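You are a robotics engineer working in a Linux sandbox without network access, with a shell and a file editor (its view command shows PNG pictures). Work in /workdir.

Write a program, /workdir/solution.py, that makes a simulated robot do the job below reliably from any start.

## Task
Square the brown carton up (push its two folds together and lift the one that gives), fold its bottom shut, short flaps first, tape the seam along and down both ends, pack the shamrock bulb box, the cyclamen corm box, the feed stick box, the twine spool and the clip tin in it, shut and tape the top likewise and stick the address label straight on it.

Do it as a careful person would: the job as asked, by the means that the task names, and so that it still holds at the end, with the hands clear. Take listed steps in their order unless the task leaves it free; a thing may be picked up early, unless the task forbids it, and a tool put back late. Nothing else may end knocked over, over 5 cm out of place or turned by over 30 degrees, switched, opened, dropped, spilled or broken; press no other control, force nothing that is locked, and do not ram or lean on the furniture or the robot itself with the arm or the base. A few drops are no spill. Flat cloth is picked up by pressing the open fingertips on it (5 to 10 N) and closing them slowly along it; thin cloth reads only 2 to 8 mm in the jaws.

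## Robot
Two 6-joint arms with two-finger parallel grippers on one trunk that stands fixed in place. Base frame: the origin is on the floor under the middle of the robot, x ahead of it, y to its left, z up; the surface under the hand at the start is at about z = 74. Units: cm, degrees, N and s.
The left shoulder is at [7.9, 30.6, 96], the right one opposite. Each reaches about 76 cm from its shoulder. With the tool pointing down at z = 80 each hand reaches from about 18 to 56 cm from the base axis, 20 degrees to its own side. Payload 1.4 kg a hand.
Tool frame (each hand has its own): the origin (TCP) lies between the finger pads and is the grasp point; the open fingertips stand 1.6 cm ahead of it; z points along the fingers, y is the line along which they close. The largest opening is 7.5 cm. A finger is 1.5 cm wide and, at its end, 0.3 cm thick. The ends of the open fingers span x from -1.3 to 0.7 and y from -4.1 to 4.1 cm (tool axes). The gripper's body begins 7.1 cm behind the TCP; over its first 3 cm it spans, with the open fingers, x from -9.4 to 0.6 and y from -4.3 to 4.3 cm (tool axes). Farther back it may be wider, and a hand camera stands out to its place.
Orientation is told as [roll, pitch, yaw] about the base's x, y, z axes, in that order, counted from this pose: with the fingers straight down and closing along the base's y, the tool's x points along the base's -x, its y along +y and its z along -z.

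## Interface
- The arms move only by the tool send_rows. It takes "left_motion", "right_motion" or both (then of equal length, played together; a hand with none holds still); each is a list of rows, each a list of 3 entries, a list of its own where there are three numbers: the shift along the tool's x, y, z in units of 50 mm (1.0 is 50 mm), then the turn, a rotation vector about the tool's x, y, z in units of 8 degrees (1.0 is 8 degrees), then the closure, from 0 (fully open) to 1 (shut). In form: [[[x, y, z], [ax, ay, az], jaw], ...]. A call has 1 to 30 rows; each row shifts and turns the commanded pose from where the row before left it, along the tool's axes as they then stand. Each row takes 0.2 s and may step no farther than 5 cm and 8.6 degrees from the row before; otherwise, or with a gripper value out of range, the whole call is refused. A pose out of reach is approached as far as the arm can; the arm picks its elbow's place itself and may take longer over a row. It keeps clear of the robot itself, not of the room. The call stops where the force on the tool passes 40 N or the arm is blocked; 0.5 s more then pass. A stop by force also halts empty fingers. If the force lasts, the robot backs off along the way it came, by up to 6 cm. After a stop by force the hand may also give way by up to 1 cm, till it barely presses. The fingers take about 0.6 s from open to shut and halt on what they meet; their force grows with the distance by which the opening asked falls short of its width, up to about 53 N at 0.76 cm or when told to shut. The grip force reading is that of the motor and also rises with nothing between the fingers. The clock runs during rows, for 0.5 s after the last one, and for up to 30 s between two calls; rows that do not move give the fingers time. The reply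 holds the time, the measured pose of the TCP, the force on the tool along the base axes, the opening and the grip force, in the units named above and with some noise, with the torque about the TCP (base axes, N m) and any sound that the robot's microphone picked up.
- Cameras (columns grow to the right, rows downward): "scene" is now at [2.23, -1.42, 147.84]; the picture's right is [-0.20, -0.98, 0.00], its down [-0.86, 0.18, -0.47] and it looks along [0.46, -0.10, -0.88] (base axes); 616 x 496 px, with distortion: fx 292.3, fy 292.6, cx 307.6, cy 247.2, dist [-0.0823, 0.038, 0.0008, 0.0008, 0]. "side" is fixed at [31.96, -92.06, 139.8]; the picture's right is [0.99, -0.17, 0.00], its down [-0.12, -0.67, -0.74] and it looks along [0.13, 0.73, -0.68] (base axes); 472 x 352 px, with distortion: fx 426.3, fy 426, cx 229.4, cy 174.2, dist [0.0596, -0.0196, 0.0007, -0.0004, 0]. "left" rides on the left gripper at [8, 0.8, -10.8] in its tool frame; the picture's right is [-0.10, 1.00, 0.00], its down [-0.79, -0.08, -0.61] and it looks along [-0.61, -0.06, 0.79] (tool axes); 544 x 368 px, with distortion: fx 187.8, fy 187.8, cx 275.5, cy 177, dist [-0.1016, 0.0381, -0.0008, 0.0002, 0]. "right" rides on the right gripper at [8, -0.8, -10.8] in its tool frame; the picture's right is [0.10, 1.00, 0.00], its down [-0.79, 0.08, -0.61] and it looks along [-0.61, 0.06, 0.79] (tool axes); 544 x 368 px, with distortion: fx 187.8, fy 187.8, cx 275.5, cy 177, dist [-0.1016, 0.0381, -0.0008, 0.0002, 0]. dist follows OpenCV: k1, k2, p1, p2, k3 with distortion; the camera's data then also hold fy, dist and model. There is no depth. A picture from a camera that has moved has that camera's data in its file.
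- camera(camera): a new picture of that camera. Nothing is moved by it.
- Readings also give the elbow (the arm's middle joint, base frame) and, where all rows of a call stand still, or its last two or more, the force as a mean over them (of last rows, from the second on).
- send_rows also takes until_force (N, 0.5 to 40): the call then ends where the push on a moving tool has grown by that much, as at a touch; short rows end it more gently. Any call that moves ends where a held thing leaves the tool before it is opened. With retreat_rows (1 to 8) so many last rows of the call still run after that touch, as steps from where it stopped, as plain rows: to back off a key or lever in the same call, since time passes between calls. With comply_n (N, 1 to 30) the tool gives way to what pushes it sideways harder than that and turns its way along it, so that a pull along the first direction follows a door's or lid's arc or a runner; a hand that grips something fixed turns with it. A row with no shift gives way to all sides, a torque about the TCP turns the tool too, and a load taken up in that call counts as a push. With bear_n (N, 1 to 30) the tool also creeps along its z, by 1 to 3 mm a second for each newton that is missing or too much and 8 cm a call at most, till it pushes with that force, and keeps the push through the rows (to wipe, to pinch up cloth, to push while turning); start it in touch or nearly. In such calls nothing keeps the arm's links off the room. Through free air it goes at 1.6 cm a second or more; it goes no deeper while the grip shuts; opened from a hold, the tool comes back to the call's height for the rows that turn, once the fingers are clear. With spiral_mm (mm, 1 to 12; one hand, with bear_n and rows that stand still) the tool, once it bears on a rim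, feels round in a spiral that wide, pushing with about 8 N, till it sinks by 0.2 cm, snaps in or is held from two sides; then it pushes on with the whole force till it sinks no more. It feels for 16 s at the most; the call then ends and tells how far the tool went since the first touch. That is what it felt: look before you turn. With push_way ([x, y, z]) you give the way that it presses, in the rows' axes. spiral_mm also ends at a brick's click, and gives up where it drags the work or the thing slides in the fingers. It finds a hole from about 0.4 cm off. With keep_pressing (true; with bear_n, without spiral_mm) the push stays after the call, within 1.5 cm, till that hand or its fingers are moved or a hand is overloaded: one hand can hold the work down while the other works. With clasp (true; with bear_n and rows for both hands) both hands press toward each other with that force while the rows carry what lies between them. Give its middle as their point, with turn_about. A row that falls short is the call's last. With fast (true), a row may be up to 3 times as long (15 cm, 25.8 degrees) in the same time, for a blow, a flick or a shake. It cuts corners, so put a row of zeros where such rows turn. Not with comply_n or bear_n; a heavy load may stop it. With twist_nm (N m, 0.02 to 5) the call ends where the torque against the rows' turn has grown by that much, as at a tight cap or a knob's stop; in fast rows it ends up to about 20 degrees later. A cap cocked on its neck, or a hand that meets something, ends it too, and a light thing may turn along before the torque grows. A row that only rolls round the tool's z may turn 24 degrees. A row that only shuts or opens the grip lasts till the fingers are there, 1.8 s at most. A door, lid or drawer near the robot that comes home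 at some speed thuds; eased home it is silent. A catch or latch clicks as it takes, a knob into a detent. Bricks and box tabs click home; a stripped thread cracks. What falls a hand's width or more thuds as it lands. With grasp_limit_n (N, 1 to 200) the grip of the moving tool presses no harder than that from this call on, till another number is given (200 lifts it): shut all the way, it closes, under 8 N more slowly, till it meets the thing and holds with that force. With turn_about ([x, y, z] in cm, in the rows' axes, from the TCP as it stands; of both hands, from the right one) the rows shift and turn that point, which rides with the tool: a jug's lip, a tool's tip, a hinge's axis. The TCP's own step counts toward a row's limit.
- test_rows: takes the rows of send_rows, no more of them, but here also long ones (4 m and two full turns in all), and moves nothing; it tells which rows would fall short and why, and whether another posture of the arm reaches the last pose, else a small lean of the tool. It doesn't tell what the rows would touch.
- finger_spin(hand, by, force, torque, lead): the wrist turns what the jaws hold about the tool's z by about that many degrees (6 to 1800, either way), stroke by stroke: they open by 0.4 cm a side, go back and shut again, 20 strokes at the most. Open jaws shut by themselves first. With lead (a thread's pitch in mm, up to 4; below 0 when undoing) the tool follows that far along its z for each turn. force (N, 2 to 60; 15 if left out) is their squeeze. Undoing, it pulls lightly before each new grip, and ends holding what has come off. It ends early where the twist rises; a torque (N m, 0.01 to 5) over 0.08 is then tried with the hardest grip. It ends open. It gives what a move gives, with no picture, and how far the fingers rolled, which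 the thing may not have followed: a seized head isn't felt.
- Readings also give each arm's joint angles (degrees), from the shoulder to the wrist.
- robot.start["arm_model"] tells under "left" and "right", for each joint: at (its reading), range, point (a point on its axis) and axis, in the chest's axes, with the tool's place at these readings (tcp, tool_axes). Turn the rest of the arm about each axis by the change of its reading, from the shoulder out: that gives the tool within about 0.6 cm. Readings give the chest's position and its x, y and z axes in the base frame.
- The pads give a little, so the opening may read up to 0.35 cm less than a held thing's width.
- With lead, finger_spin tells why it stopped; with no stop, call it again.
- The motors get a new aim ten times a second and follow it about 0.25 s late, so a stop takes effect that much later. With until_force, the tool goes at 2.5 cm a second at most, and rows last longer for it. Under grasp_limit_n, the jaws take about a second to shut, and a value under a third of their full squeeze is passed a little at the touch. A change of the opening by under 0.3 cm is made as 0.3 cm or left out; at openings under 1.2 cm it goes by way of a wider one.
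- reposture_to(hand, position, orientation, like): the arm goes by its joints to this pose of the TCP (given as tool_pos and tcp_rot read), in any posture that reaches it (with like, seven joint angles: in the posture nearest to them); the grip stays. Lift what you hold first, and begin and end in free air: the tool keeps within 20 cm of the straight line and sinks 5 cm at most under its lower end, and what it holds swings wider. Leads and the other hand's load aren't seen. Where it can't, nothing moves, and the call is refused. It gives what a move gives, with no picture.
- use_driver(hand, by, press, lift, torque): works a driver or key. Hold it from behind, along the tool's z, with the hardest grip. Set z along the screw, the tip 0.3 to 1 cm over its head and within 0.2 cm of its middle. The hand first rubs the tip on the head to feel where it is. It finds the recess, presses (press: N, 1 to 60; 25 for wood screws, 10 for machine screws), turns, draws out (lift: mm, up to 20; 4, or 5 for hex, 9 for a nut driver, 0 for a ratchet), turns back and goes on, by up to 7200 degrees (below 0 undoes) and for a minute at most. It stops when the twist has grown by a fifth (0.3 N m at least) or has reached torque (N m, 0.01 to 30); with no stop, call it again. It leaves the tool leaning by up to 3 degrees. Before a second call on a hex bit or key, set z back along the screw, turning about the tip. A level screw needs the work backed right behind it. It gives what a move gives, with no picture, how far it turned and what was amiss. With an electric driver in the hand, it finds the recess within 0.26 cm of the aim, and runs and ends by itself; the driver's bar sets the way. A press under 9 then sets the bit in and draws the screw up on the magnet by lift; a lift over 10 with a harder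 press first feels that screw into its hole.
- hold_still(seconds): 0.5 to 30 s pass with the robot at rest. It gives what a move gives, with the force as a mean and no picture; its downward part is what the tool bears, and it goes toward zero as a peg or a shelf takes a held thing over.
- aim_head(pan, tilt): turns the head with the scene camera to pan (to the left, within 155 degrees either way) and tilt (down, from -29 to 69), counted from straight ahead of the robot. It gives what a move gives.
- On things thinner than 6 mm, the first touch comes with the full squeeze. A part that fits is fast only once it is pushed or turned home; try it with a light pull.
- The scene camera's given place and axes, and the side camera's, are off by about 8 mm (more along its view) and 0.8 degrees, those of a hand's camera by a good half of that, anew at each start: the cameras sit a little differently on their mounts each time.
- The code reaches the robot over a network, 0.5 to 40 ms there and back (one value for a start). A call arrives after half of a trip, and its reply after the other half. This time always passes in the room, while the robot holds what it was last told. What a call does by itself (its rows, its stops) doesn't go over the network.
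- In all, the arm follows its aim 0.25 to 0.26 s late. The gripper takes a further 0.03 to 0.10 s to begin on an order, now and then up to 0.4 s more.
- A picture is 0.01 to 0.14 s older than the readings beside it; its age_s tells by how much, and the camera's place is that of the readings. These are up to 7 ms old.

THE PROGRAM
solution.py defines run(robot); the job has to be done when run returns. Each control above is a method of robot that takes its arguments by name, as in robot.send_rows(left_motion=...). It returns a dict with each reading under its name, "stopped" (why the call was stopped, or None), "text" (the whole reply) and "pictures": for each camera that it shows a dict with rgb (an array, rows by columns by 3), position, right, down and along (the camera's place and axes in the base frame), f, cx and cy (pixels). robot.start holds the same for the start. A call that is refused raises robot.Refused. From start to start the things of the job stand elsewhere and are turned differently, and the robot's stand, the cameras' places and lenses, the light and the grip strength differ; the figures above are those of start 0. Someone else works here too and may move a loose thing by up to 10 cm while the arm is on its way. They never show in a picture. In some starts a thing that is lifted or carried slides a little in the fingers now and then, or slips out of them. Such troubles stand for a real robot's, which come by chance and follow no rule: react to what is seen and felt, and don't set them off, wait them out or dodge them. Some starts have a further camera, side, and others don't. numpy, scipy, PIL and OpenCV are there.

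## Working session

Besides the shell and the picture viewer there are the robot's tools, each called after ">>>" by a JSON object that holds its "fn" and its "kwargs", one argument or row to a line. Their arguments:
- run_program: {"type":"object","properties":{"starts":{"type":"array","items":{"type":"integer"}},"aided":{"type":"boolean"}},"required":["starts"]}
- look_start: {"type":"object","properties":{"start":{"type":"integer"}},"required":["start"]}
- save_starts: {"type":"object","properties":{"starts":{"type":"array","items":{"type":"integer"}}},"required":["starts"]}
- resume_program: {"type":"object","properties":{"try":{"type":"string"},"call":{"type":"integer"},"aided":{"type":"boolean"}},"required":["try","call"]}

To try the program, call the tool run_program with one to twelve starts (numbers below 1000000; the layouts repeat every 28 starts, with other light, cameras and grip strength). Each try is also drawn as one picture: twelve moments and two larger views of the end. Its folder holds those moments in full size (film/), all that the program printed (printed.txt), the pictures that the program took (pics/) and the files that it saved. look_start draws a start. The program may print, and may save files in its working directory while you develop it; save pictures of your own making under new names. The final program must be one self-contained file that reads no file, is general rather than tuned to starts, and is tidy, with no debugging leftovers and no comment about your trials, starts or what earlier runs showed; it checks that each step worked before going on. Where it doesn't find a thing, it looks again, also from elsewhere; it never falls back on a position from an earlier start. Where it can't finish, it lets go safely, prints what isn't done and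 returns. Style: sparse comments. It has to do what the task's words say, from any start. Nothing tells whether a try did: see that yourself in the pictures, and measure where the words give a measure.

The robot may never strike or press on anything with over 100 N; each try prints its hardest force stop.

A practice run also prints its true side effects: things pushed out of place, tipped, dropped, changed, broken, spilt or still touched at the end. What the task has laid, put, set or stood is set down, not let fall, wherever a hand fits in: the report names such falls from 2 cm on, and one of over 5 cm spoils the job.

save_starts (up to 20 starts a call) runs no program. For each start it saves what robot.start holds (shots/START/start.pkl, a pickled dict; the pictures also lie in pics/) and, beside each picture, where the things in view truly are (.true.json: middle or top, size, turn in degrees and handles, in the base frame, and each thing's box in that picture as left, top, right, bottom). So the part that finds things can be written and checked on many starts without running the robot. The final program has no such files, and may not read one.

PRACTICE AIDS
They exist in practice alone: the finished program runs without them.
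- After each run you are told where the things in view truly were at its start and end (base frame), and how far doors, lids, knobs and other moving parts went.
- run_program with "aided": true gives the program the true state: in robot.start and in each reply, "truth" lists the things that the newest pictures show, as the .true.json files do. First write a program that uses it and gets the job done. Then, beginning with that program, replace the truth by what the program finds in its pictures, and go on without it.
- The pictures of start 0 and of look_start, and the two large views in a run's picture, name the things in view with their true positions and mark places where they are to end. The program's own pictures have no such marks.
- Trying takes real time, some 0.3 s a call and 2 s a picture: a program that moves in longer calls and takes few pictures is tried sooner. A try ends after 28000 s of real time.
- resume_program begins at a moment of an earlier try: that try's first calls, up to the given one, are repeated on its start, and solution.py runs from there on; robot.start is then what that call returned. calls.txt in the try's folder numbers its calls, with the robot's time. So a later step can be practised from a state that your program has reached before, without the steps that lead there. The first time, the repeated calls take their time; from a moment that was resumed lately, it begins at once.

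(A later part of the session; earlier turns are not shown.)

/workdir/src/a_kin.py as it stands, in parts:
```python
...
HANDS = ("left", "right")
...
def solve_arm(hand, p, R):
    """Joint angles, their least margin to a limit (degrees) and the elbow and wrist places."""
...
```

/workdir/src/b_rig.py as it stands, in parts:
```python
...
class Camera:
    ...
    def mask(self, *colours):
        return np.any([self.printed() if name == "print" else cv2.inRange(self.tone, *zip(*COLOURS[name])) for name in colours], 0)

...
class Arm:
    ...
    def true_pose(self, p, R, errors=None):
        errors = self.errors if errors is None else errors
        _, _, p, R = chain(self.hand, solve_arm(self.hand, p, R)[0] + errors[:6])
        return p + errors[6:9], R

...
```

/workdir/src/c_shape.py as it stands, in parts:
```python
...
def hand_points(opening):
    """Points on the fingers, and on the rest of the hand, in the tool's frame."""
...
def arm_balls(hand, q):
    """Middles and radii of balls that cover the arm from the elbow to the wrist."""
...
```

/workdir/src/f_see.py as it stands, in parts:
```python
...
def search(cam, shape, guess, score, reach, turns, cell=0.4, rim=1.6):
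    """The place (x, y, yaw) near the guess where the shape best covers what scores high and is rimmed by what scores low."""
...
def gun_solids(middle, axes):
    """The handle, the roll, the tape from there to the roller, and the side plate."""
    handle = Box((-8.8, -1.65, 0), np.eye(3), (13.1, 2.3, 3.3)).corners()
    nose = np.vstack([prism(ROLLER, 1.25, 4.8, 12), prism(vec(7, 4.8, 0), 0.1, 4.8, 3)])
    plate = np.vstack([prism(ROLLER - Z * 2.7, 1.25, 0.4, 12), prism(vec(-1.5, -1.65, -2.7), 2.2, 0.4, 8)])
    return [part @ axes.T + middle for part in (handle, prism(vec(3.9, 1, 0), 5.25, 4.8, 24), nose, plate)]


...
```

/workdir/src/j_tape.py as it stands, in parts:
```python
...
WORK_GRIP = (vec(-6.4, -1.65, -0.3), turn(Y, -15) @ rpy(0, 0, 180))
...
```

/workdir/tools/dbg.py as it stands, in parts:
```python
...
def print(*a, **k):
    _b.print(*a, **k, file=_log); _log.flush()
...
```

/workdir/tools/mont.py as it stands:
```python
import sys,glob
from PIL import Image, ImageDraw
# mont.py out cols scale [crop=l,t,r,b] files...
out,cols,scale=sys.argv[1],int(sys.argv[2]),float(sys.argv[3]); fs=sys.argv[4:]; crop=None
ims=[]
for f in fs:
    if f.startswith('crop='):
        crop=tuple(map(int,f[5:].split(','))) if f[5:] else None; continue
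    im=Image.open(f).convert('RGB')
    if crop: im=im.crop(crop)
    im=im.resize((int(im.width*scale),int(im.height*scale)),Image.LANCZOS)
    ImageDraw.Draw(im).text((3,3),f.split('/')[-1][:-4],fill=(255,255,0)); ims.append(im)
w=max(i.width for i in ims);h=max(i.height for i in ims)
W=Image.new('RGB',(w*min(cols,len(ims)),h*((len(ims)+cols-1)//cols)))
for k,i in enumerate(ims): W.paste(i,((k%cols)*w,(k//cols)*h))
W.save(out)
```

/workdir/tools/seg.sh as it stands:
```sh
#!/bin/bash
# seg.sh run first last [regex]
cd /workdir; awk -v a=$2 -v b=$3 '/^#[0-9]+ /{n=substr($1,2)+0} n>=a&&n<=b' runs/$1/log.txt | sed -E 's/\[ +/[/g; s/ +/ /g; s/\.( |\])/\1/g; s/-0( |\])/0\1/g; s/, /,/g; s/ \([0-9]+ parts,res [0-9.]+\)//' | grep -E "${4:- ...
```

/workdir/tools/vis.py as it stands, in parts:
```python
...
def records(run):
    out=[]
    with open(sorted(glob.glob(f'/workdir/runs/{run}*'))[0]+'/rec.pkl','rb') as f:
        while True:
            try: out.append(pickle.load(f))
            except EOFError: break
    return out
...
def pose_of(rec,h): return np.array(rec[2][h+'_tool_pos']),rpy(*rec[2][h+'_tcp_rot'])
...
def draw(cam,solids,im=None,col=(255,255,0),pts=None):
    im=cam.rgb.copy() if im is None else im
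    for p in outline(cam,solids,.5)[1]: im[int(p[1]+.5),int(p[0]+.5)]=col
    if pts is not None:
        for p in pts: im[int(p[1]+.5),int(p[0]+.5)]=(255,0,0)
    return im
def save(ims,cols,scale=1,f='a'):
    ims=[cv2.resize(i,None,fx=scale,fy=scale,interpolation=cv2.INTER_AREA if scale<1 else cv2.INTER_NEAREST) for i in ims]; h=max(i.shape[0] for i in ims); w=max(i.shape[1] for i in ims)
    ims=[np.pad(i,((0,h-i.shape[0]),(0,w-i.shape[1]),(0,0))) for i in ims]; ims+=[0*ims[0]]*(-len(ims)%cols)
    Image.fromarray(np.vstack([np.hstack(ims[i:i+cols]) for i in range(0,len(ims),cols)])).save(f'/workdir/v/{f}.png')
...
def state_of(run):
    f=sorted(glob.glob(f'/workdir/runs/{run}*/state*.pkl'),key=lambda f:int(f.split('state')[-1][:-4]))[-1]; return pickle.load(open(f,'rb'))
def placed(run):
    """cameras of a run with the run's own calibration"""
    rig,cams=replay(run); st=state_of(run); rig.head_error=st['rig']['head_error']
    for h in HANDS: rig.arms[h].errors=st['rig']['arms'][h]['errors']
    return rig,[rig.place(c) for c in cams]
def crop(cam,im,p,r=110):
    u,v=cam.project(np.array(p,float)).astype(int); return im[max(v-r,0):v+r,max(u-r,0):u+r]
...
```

```bash
cd /workdir && W=210 tools/seg.sh 108_start23 411 428 | grep "^ carton"; for s in 1 4 10 12 14 15 16 18 21; do echo "-- $s"; awk '/=== STEP 8/{f=1} f&&/take_flap/{exit} f' runs/108_start$s/log.txt | grep -E "SEE carry|^ carton" | cut -c1-90 | paste - - | cut -c1-190; done; grep -h -A2 "would meet" runs/108_start{1,10,12,14,18}/log.txt | cut -c1-170 | head -40
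```

```text
 carton [40.4 -17.6 79.3] moved[0.8 -0.4 0.1] turned[0 -1 0] shear 92 flaps [[90,90,89,90],[-1,83,32,88]]
 carton [40.4 -17.6 79.3] moved[0.8 -0.3 0.1] turned[0 -1 0] shear 92 flaps [[90,90,90,90],[-1,83,32,88]]
 carton [38.4 -22.8 79.3] moved[0.6 -0.6 0.1] turned[0 0 4] shear 92 flaps [[90,90,89,90],[-1,83,32,88]]
 carton [38.4 -22.8 79.3] moved[0.7 0 0.1] turned[1 0 0] shear 92 flaps [[90,90,89,90],[-1,83,32,88]]
-- 1
#413 SEE carry<bring carton [ 38.3 -16.8  79.3] way -77.2 shear 90 fits 0.89/0.00	#422 SEE carry<bring carton [ 37.6 -22.2  79.3] way -44.6 shear 90 fits 0.51/0.03
#425 SEE carry<bring carton [ 37.5 -22.7  79.3] way -42.2 shear 90 fits 0.76/0.05	#434 SEE carry<bring carton [ 42.3 -18.3  79.3] way -47.9 shear 90 fits 0.74/0.01
-- 4
#414 SEE carry<bring carton [ 39.4 -17.   79.3] way -77.6 shear 90 fits 0.88/0.00	#423 SEE carry<bring carton [ 40.4 -19.9  79.3] way -46.9 shear 90 fits 0.73/0.00
#426 SEE carry<bring carton [ 40.4 -19.9  79.3] way -47.2 shear 90 fits 0.75/0.00	#435 SEE carry<bring carton [ 43.  -17.9  79.3] way -48.0 shear 90 fits 0.82/0.00
-- 10
#428 SEE carry<bring carton [ 39.  -22.2  79.3] way -78.7 shear 90 fits 0.91/0.00	#437 SEE carry<bring carton [ 42.8 -24.4  79.3] way -51.2 shear 90 fits 0.67/0.00
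-- 12
#463 SEE carry<bring carton [ 43.3 -16.5  79.3] way -82.4 shear 90 fits 0.71/0.00	#472 SEE carry<bring carton [ 44.3 -17.3  79.3] way -44.6 shear 90 fits 0.64/0.02
-- 14
#459 SEE carry<bring carton [ 38.7 -16.7  79.3] way -78.4 shear 90 fits 0.82/0.00	#468 SEE carry<bring carton [ 39.6 -20.3  79.3] way -47.4 shear 90 fits 0.73/0.00
#471 SEE carry<bring carton [ 39.6 -20.2  79.3] way -47.6 shear 90 fits 0.73/0.01	#480 SEE carry<bring carton [ 42.8 -17.5  79.3] way -48.6 shear 90 fits 0.82/0.00
-- 15
#423 SEE carry<bring carton [ 38.9 -16.9  79.3] way -79.7 shear 90 fits 0.84/0.00	#432 SEE carry<bring carton [ 39.9 -20.1  79.3] way -47.8 shear 90 fits 0.75/0.00
#435 SEE carry<bring carton [ 39.9 -20.1  79.3] way -48.0 shear 90 fits 0.76/0.01	#444 SEE carry<bring carton [ 42.9 -17.8  79.3] way -48.6 shear 90 fits 0.81/0.01
-- 16
#427 SEE carry<bring carton [ 39.8 -25.6  79.3] way -80.3 shear 90 fits 0.91/0.00	#436 SEE carry<bring carton [ 43.3 -19.6  79.3] way -48.7 shear 90 fits 0.77/0.00
-- 18
#455 SEE carry<bring carton [ 42.6 -16.6  79.3] way -81.2 shear 90 fits 0.71/0.00	#464 SEE carry<bring carton [ 41.6 -19.3  79.3] way -44.8 shear 90 fits 0.66/0.02
#467 SEE carry<bring carton [ 41.6 -19.3  79.3] way -44.9 shear 90 fits 0.65/0.01	#476 SEE carry<bring carton [ 43.7 -17.6  79.3] way -45.6 shear 90 fits 0.66/0.00
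-- 21
#443 SEE carry<bring carton [ 40.  -16.3  79.3] way -78.5 shear 90 fits 0.90/0.00	#452 SEE carry<bring carton [ 40.7 -19.3  79.3] way -47.8 shear 90 fits 0.80/0.00
#455 SEE carry<bring carton [ 40.8 -19.3  79.3] way -47.9 shear 90 fits 0.80/0.00	#464 SEE carry<bring carton [ 42.7 -17.8  79.3] way -48.7 shear 90 fits 0.86/0.00
     >> #439  left hand out of reach, approached as far as the arm can: row 24 (row 24: the arm would meet the robot's body; short by 0.2 cm and 4.0 degrees)
#439 1140s bend<hold_shut | l p[36.4 -9.1 86.5] e[-0.1 -0.1  0.6] a5 F[-0.  0.  2.] o0.25
#440 1145s go<approach | r p[ 47.6 -21.2  91.2] e[-0.2 -0.1 -0.3] a0 F[ 2.  1. -1.] o0.0
--
     >> #442  left hand out of reach, approached as far as the arm can: row 21 (row 21: the arm would meet the robot's body; short by 0.4 cm and 3.0 degrees)
     >> #443  left hand out of reach, approached as far as the arm can: row 1 (row 1: the arm would meet the robot's body; short by 0.4 cm and 4.0 degrees)
#443 1129s play<bend | l p[ 37.4 -14.9  87. ] e[-0.1 -0.1  1. ] a9 F[-2.  4.  3.] o0.26
#443 1129s bend<hold_shut | l p[ 37.4 -14.9  87. ] e[-0.1 -0.1  1. ] a9 F[-2.  4.  3.] o0.26
--
     >> #477  left hand out of reach, approached as far as the arm can: row 24 (row 24: the arm would meet the robot's body; short by 0.3 cm and 3.0 degrees)
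#477 1170s bend<hold_shut | l p[37.9 -8.8 86.6] e[-0.  -0.4  0.6] a7 F[-1.  1.  6.] o0.29
#478 1175s go<approach | r p[ 50.  -20.   91.1] e[ 0.1 -0.1 -0.3] a1 F[9. 1. 1.] o0.0
--
     >> #514  left hand out of reach, approached as far as the arm can: row 12 (row 12: the arm would meet the robot's body; short by 0.4 cm and 4.0 degrees)
#514 1251s bend<hold_shut | l p[37.4 -9.2 86.9] e[-0.6 -1.1  0.9] a8 F[-3.  2.  3.] o0.29
#515 1256s go<approach | r p[ 49.2 -19.6  91.3] e[-0.  -0.1 -0.4] a1 F[6. 0. 1.] o0.0
--
     >> #485  left hand out of reach, approached as far as the arm can: row 24 (row 24: the arm would meet the robot's body; short by 0.4 cm and 3.0 degrees)
#485 1204s bend<hold_shut | l p[37.2 -8.3 86.4] e[ 0.1 -0.1  0.5] a6 F[ 0. -0.  3.] o0.29
#486 1209s go<approach | r p[ 48.2 -20.5  91.4] e[-0.  -0.1 -0.1] a1 F[ 5. -1.  1.] o0.0
--
     >> #532  left hand out of reach, approached as far as the arm can: row 12 (row 12: the arm would meet the robot's body; short by 0.3 cm and 3.0 degrees)
#532 1309s bend<hold_shut | l p[37.  -8.1 86.5] e[-0.2  0.1  0.6] a5 F[-1.  1.  3.] o0.26
#533 1315s go<approach | r p[ 48.6 -20.2  91.3] e[ 0.1  0.  -0.2] a1 F[-0.  0. -0.] o0.0
--
     >> #481  left hand out of reach, approached as far as the arm can: row 24 (row 24: the arm would meet the robot's body; short by 0.4 cm and 3.0 degrees)
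#481 1194s bend<hold_shut | l p[37.5 -9.  86.7] e[ 0.  -0.4  0.7] a6 F[ 0. -1.  3.] o0.26
#482 1199s go<approach | r p[ 49.4 -20.2  91.3] e[ 0.1 -0.1 -0.1] a1 F[ 4. -1.  1.] o0.0
--
     >> #530  left hand out of reach, approached as far as the arm can: row 12 (row 12: the arm would meet the robot's body; short by 0.3 cm and 4.0 degrees)
#530 1305s bend<hold_shut | l p[37.5 -8.1 86.4] e[-0.   0.1  0.5] a5 F[2. 0. 2.] o0.26
#531 1310s go<approach | r p[ 48.9 -20.   91.5] e[-0.   0.  -0.1] a1 F[7. 0. 1.] o0.0
--
     >> #577  left hand out of reach, approached as far as the arm can: row 12 (row 12: the arm would meet the robot's body; short by 0.3 cm and 4.0 degrees)
#577 1410s bend<hold_shut | l p[37.5 -7.8 86.5] e[0.  0.1 0.5] a5 F[1. 1. 3.] o0.26
#578 1415s go<approach | r p[ 48.9 -19.3  91.5] e[ 0.1  0.1 -0.1] a1 F[9. 1. 1.] o0.0
```

```bash
cd /workdir && cat > /tmp/t5.py <<'E'
exec(open('/workdir/tools/vis.py').read())
import re
def parts(h,p,R,o):
    f,b=hand_points(round(o,1)); q=solve_arm(h,p,R)[0]; m,r=arm_balls(h,q)
    return np.vstack([m,f@R.T+p,b@R.T+p]),np.r_[r,np.zeros(len(f)+len(b))],np.vstack([np.c_[np.arange(len(m)),np.full((len(m),2),99)],f,b])
def show(run,n):
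    rs=records(run); r=rs[n]
    A,B=(parts(h,*pose_of(r,h),r[2][h+'_opening']) for h in HANDS)
    D=cdist(A[0],B[0])-A[1][:,None]-B[1]; i,j=np.unravel_index(D.argmin(),D.shape)
    st=state_of(run)['rig']['arms']
    print(run,n,'gap %.1f'%D.min(),A[2][i],B[2][j],A[0][i],B[0][j],r[2]['left_tcp_rot'],r[2]['right_tcp_rot'])
    return st
for n in (193,194,198): st=show('108_start5',n)
print(st['left']['errors'],st['right']['errors'])
for s in (1,4,14,15,21):
    L=open(f'runs/108_start{s}/log.txt').read()
    n=int(re.search(r'#(\d+) SEE hold_shut',L)[1]); 
    for k in (1,2): show(f'108_start{s}',n+k)
ims=[]
for run,n in (('108_start12',208),('108_start19',205),('108_start15',468)):
    rig,cams=placed(run); cam=[c for c in cams if c.n==n][0]; rs=records(run)
    p,R=rig.arms['right'].true_pose(*pose_of(rs[n-1],'right')); axes=R@WORK_GRIP[1].T; middle=p-axes@WORK_GRIP[0]
    ims.append(crop(cam,draw(cam,gun_solids(middle,axes)[1:]),middle+axes[:,0]*4,50))
    im=np.zeros_like(cam.rgb); im[cam.mask('table')]=(0,120,0); im[cam.mask('grey')]=(90,90,90); im[cam.mask('white')]=(255,255,255); im[cam.mask('warm')]=(255,0,255); im[cam.mask('card')]=(160,120,80); im[cam.mask('tape')]=(255,140,0); im[cam.mask('red')]=(255,0,0); ims.append(crop(cam,im,middle+axes[:,0]*4,50))
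save(ims[::2]+ims[1::2],3,4)
E
python3 /tmp/t5.py; ls runs/108_start19/pics | tail -3
```

```text
108_start5 193 gap 2.4 [-9.4  -6.55 -5.3 ] [ 4. 99. 99.] [ 27.15 -17.85 115.36] [ 25.44 -25.59 115.37] [-3.6, -46.6, -41.1] [5.5, -10.4, 12.6]
108_start5 194 gap 2.4 [-9.4  -6.55 -5.3 ] [ 4. 99. 99.] [ 27.29 -17.93 115.31] [ 25.44 -25.58 115.37] [-3.6, -46.6, -41.1] [5.5, -10.4, 12.6]
108_start5 198 gap 2.4 [-9.4  -6.55 -5.3 ] [ 4. 99. 99.] [ 27.27 -17.92 115.32] [ 25.44 -25.58 115.37] [-3.6, -46.7, -41.1] [5.5, -10.4, 12.6]
[ 0.3   0.25  0.17  5.83 -0.87  2.16  1.48 -0.11 -0.48 -0.24  0.09  0.1   0.35 -0.19 -0.01] [-1.11 -0.05  0.    1.33  1.81  1.96 -0.61 -0.63 -0.18 -0.36  0.32 -0.07 -0.07  0.54 -0.21]
108_start1 168 gap 6.5 [-9.4  -6.55 -5.3 ] [ 4. 99. 99.] [ 29.05 -16.77 111.28] [ 23.95 -26.22 116.73] [1.8, -36.5, -48.5] [5.0, -16.9, 61.7]
108_start1 169 gap 5.6 [-9.4   6.55 -5.3 ] [-9.4  4.5 -8.4] [ 44.92  -8.64 108.15] [ 48.21 -12.17 105.33] [3.8, -35.9, -47.1] [5.0, -16.9, 61.7]
108_start4 192 gap 14.7 [-9.4   6.55 -5.3 ] [-7.97  4.5  -6.  ] [ 33.46  -5.78 100.85] [ 46.62 -12.09 102.47] [34.2, -36.3, -90.6] [2.8, -16.6, 69.2]
108_start4 193 gap 5.6 [-9.4  -6.55 -5.3 ] [ 4. 99. 99.] [ 27.45 -16.22 112.73] [ 23.67 -25.82 116.87] [-2.0, -40.5, -48.2] [2.8, -16.6, 69.2]
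108_start14 197 gap 8.9 [-9.4  -6.55 -5.3 ] [ 3. 99. 99.] [ 20.27 -14.81 105.43] [ 20.25 -26.89 111.29] [23.4, -65.0, -73.2] [3.5, -7.6, 12.2]
108_start14 198 gap 3.7 [-9.4  -6.55 -5.3 ] [ 4. 99. 99.] [ 25.87 -17.54 112.97] [ 24.35 -25.99 116.38] [3.2, -42.1, -52.2] [3.5, -7.6, 12.3]
108_start15 190 gap 12.5 [-9.4  -6.55 -5.3 ] [ 1. 99. 99.] [ 20.74 -16.34  94.17] [ 12.05 -29.14 101.16] [39.3, -40.5, -86.7] [11.1, -22.7, 57.3]
108_start15 191 gap 6.5 [-9.4  -6.55 -5.3 ] [ 4. 99. 99.] [ 27.72 -16.83 112.19] [ 24.26 -27.41 116.65] [0.0, -40.2, -48.7] [11.1, -22.7, 57.3]
108_start21 239 gap 7.2 [-9.4  -6.55 -5.3 ] [ 4. 99. 99.] [ 27.8  -16.44 112.57] [ 24.98 -28.34 116.15] [-1.3, -39.5, -47.3] [23.2, -18.8, 30.2]
108_start21 240 gap 11.2 [-9.4  -3.75 -5.3 ] [ 0.6  4.5 -8.4] [ 36.81 -15.17 108.53] [ 44.7  -21.13 103.23] [2.5, -39.0, -46.6] [23.2, -18.8, 30.2]
360_scene.png
363_left.json
363_left.png
```

View /workdir/v/a.png

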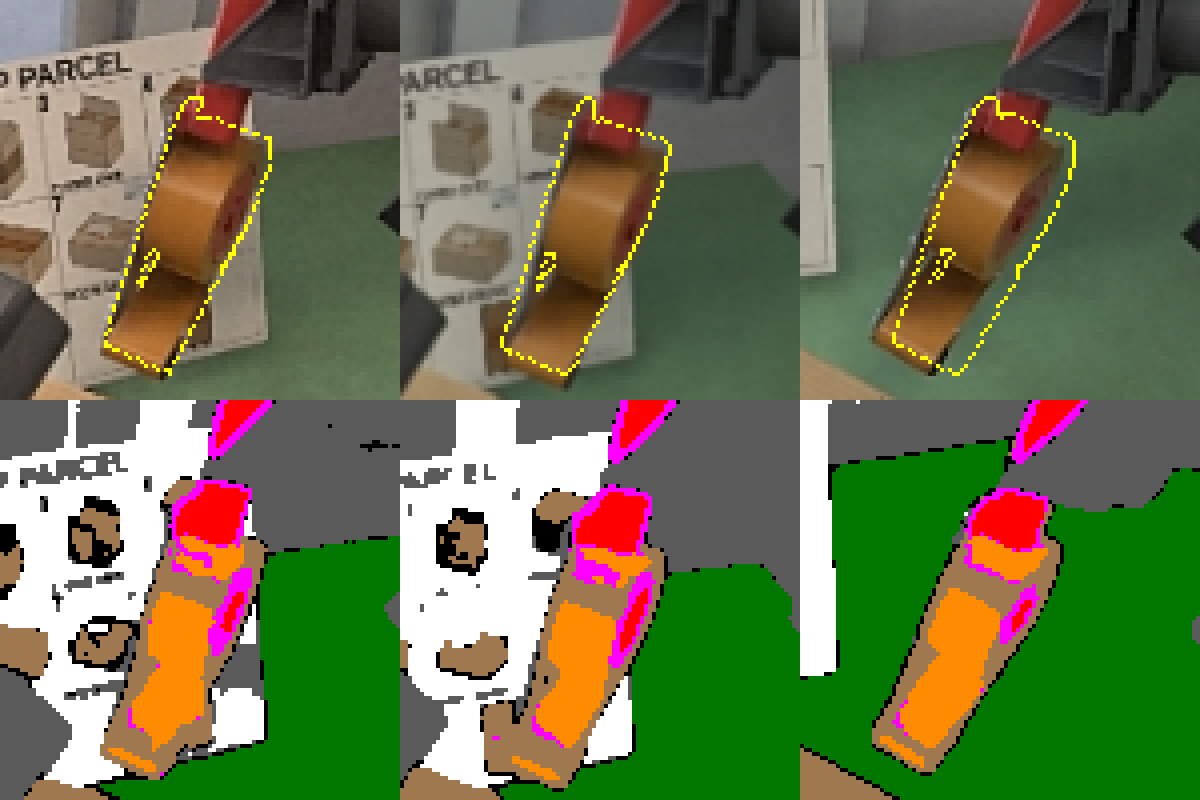

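```bash
cd /workdir && ls runs/108_start1/film | tail -4; python3 tools/mont.py v/a.png 5 1.5 crop=220,170,470,400 $(for s in 1 4 10 12 14 15 16 18 21; do ls runs/108_start$s/pics/*scene.png | tail -1; done); W=200 tools/seg.sh 108_start12 205 214 | grep -v "^ carton"; W=200 tools/seg.sh 108_start18 494 552 | grep -E "take_gun|Trouble|>>|SEE gun|lay_gun"
```

```text
08_1132s.png
09_1253s.png
10_1379s.png
11_1379s.png
#205 494s take_gun<tape_seam | r p[49.1 -52.9 77 ] e[0 0.2 0.4] a0 F[-2 1 1] o2.2
#206 496s take_gun<tape_seam | r p[48.7 -53.1 81.2] e[-0.4 0.1 -0.4] a1 F[-4 1 -5] o2.2
#207 501s go<line_up | r p[63.4 -37.1 111.3] e[0 0.1 0 ] a0 F[-8 3 -7] o2.2
#208 SEE roller model [19.5 1.1 -1.1] seen None middle [27.2 0.3 11.7] TRUE [27.1 0.7 10.8]
#209 502s go<line_up | r p[64.4 -38.2 113.5] e[0 0 -0.7] a1 F[-5 2 -7] o2.2
#210 SEE roller model [21.4 2.6 1 ] seen None middle [28.8 0.6 13.9] TRUE [28.7 1.1 13 ]
#211 504s go<line_up | r p[62.1 -36.3 116.2] e[-0.2 -0.1 -0.1] a0 F[-7 4 -8] o2.2
#212 SEE roller model [18.2 1.9 3.8] seen None middle [25.8 0.3 16.6] TRUE [25.7 0.6 15.8]
#213 507s tape_up<tape | r p[61.6 -35.6 107.5] e[-0.1 -0.1 0.1] a0 F[6 -2 -2] o2.2
#214 509s tape_up<tape | r p[59.3 -33.3 107.1] e[0 -0.2 -0.3] a0 F[8 -4 -2] o2.2 | l p[37.9 -10.6 94.5] e[0.2 0 0 ] a2 F[-2 4 14] o7.49
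 >> #215 heard: rip,rip
#495 1234s go<take_gun | r p[49.4 -53.6 86.2] e[0 0.2 -0.3] a0 F[6 -2 0] o5.62
#496 SEE gun by right: [49 -61 -106.1] TRUE [49.2,-60.7,76.9] y-106.0 t0
#497 1236s take_gun<tape_seam | r p[49.5 -54.4 77 ] e[0.3 0 0.4] a1 F[-4 2 0] o5.62
#498 1238s take_gun<tape_seam | r p[49.3 -54.4 76.9] e[0.1 0 0.3] a0 F[0 0 0] o2.18
#499 1240s take_gun<tape_seam | r p[49.2 -54.9 82.5] e[0 -0.4 0.9] a2 F[5 -2 -1] o1.78
 >> #500 stopped in row 1 (right hand): the held thing left the tool; the commanded pose is now the measured one stopped in row 1 (right hand): the held thing left the tool; the commanded pose is now 
Trouble in shutting and taping the top: the tape gun has slipped from the right hand.
#511 SEE gun by scene: [48.2 -59.9 -105.1] TRUE [48.7,-59.6,76.9] y-107.0 t0
#511 SEE gun by scene: [48.2 -59.9 -105 ] TRUE [48.7,-59.6,76.9] y-107.0 t0
 >> #530 left hand out of reach,approached as far as the arm can: row 12 (row 12: the arm would meet the robot's body; short by 0.3 cm and 4.0 degrees)
#543 1341s go<take_gun | r p[48.2 -52.6 86 ] e[-0.2 0.1 -0.5] a1 F[0 1 0] o5.66
#544 SEE gun by right: [48.6 -60 -105.8] TRUE [48.7,-59.6,76.9] y-107.0 t0
#545 1343s take_gun<tape_seam | r p[49 -53.3 77 ] e[0.2 0.1 0.4] a0 F[-1 0 0] o5.66
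#546 1344s take_gun<tape_seam | r p[48.8 -53.4 76.8] e[0.1 0 0.2] a0 F[1 0 0] o2.18
 >> #547 stopped in row 6 (right hand): the held thing left the tool; the commanded pose is now the measured one stopped in row 6 (right hand): the held thing left the tool; the commanded pose is now 
#547 1347s take_gun<tape_seam | r p[49.4 -54.2 83.3] e[0.7 -0.8 1.7] a4 F[0 0 0] o0.0
Trouble in shutting and taping the top: the tape gun has slipped from the right hand.
```

View /workdir/v/a.png

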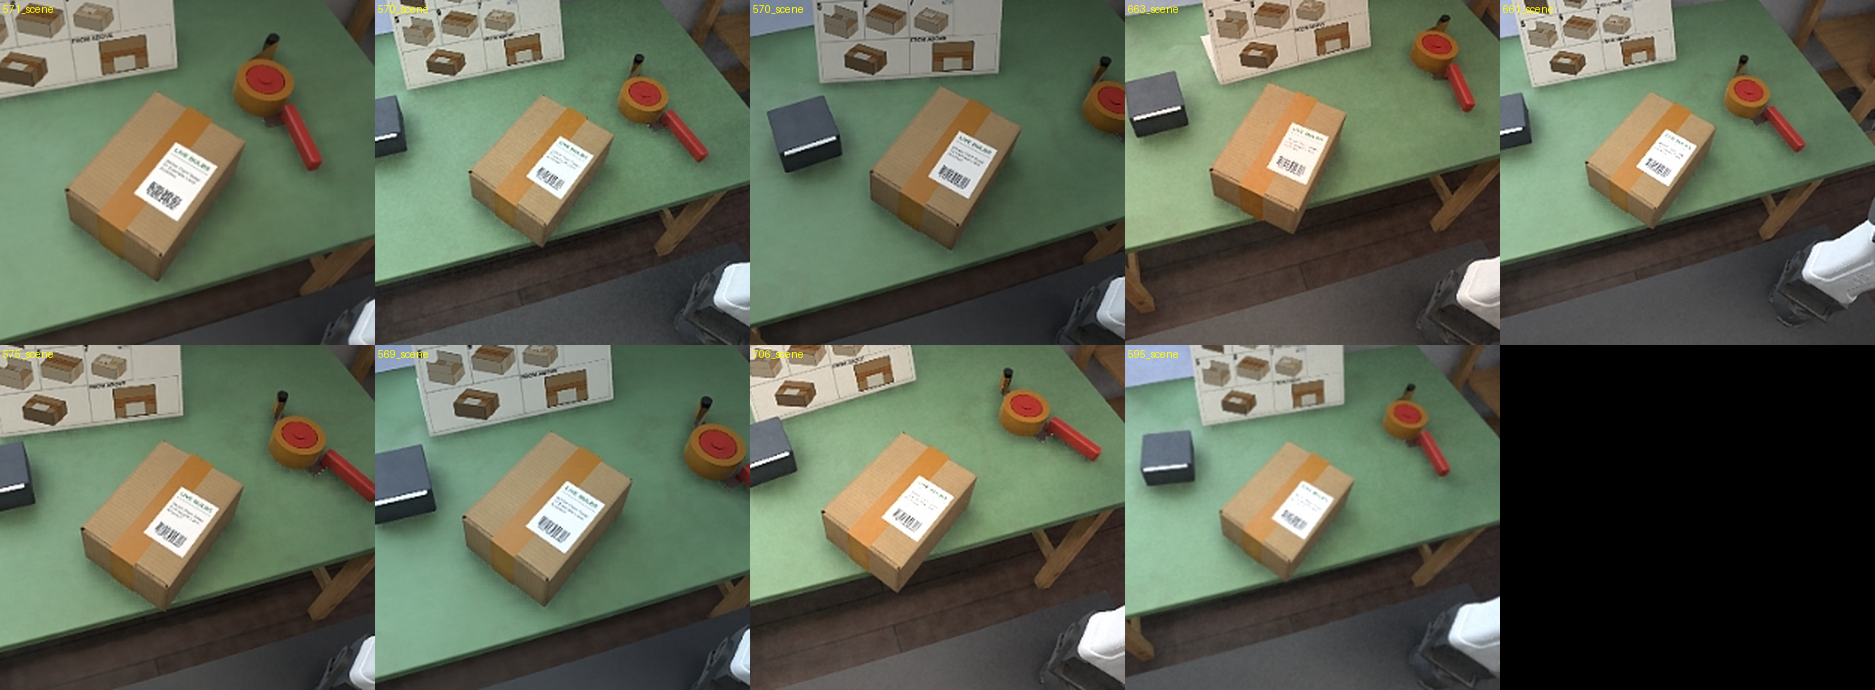

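```bash
cd /workdir && cat > /tmp/t6.py <<'E'
exec(open('/workdir/tools/vis.py').read())
import collections
for d in sorted(glob.glob('runs/108_*')+glob.glob('runs/104_*')):
    out=[]
    for cam in ('scene','left','right'):
        rows=[]
        for f in sorted(glob.glob(d+f'/pics/*{cam}.png'))[::3 if cam=='scene' else 1]:
            rgb=np.array(Image.open(f).convert('RGB')); sm=cv2.GaussianBlur(rgb.astype(np.float32),(0,0),.7)+4
            r,g,b=cv2.split(np.log(sm)); t=np.dstack([g-r,g-b,(r+g+b)/3])
            m=(abs(t[...,0]-.23)<.13)&(abs(t[...,1]-.22)<.12)
            rows.append([(m&(t[...,2]>4)).sum(),*np.median(t[m],0)])
        rows=np.array(rows); out.append(f"{cam} n{rows[:,0].min():6.0f} gr{rows[:,1].min():.2f}-{rows[:,1].max():.2f} gb{rows[:,2].min():.2f}-{rows[:,2].max():.2f} l{rows[:,3].min():.1f}")
    print(d[5:].ljust(12),' | '.join(out))
E
python3 /tmp/t6.py; python3 tools/mont.py v/a.png 2 1 $(ls runs/108_start19/pics/*left.png | tail -2)
```

```text
104_start0   scene n 21118 gr0.27-0.29 gb0.17-0.22 l4.5 | left n 11964 gr0.20-0.22 gb0.19-0.26 l4.8 | right n 10850 gr0.18-0.22 gb0.18-0.27 l4.6
104_start11  scene n 22610 gr0.21-0.22 gb0.21-0.27 l4.5 | left n 15922 gr0.24-0.26 gb0.19-0.26 l4.7 | right n 10492 gr0.20-0.24 gb0.16-0.24 l4.6
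104_start13  scene n 25445 gr0.22-0.24 gb0.22-0.26 l4.6 | left n 18747 gr0.22-0.25 gb0.20-0.26 l4.8 | right n 16377 gr0.17-0.21 gb0.18-0.27 l4.6
104_start17  scene n 25041 gr0.20-0.21 gb0.20-0.26 l4.6 | left n 23985 gr0.16-0.19 gb0.20-0.27 l4.8 | right n 16147 gr0.20-0.23 gb0.16-0.26 l4.5
104_start2   scene n 19807 gr0.24-0.25 gb0.20-0.24 l4.7 | left n 13795 gr0.20-0.23 gb0.18-0.26 l4.8 | right n 12617 gr0.20-0.24 gb0.19-0.29 l4.6
104_start20  scene n 24248 gr0.23-0.23 gb0.20-0.24 l4.7 | left n 23565 gr0.22-0.25 gb0.17-0.24 l4.6 | right n 10068 gr0.19-0.21 gb0.22-0.26 l4.6
104_start22  scene n 21482 gr0.25-0.26 gb0.18-0.22 l4.6 | left n 14832 gr0.23-0.24 gb0.19-0.26 l4.6 | right n 15431 gr0.22-0.26 gb0.14-0.25 l4.5
104_start3   scene n 16288 gr0.23-0.25 gb0.19-0.25 l4.6 | left n 15684 gr0.24-0.28 gb0.19-0.25 l4.7 | right n 12725 gr0.20-0.25 gb0.17-0.27 l4.7
104_start6   scene n 23174 gr0.21-0.22 gb0.22-0.26 l4.6 | left n 17784 gr0.23-0.26 gb0.18-0.25 l4.7 | right n 18910 gr0.20-0.22 gb0.21-0.28 l4.4
104_start7   scene n 15474 gr0.21-0.23 gb0.18-0.23 l4.7 | left n 14412 gr0.24-0.26 gb0.18-0.23 l4.8 | right n 12010 gr0.21-0.25 gb0.17-0.26 l4.6
104_start8   scene n 25227 gr0.22-0.23 gb0.19-0.23 l4.9 | left n 20481 gr0.20-0.23 gb0.18-0.23 l4.8 | right n 11483 gr0.21-0.26 gb0.16-0.24 l4.4
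104_start9   scene n 22570 gr0.24-0.25 gb0.20-0.25 l4.6 | left n 18983 gr0.21-0.24 gb0.19-0.26 l4.9 | right n 11856 gr0.21-0.24 gb0.17-0.26 l4.5
108_start1   scene n 32715 gr0.22-0.23 gb0.22-0.26 l4.6 | left n 13673 gr0.23-0.26 gb0.15-0.24 l4.8 | right n 17454 gr0.21-0.23 gb0.17-0.27 l4.4
108_start10  scene n 23106 gr0.24-0.25 gb0.21-0.25 l4.4 | left n 16280 gr0.27-0.29 gb0.17-0.23 l4.7 | right n 17027 gr0.18-0.22 gb0.18-0.27 l4.5
108_start12  scene n 14010 gr0.14-0.16 gb0.25-0.30 l4.7 | left n 13921 gr0.19-0.21 gb0.18-0.25 l4.8 | right n  8585 gr0.16-0.21 gb0.20-0.29 l4.7
108_start14  scene n 16513 gr0.21-0.22 gb0.19-0.23 l4.7 | left n 13300 gr0.18-0.21 gb0.17-0.27 l4.8 | right n 13412 gr0.17-0.21 gb0.19-0.27 l4.4
108_start15  scene n 24994 gr0.22-0.23 gb0.21-0.26 l4.6 | left n 17814 gr0.23-0.25 gb0.17-0.26 l4.7 | right n 14183 gr0.23-0.27 gb0.14-0.24 l4.6
108_start16  scene n 27126 gr0.27-0.29 gb0.17-0.21 l4.6 | left n 18961 gr0.23-0.26 gb0.17-0.25 l4.7 | right n 17441 gr0.17-0.21 gb0.17-0.27 l4.3
108_start18  scene n 19416 gr0.18-0.20 gb0.22-0.27 l4.8 | left n 16754 gr0.22-0.26 gb0.18-0.25 l4.9 | right n 12835 gr0.19-0.24 gb0.19-0.28 l4.5
108_start19  scene n 21271 gr0.23-0.24 gb0.22-0.27 l4.6 | left n   929 gr0.22-0.26 gb0.11-0.12 l4.5 | right n 14662 gr0.22-0.25 gb0.21-0.27 l4.4
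108_start21  scene n 16428 gr0.24-0.25 gb0.18-0.24 l4.7 | left n 18858 gr0.20-0.23 gb0.18-0.26 l4.8 | right n 15555 gr0.19-0.23 gb0.17-0.26 l4.6
108_start23  scene n 26244 gr0.27-0.28 gb0.18-0.22 l4.7 | left n 14179 gr0.20-0.24 gb0.22-0.26 l4.7 | right n 14335 gr0.22-0.26 gb0.15-0.24 l4.5
108_start4   scene n 23564 gr0.25-0.26 gb0.19-0.24 l4.7 | left n 14460 gr0.21-0.23 gb0.15-0.24 l4.9 | right n 13719 gr0.15-0.19 gb0.19-0.29 l4.5
108_start5   scene n 22426 gr0.27-0.28 gb0.18-0.22 l4.7 | left n 15639 gr0.24-0.26 gb0.20-0.25 l4.8 | right n 13311 gr0.20-0.23 gb0.25-0.28 l4.3
```

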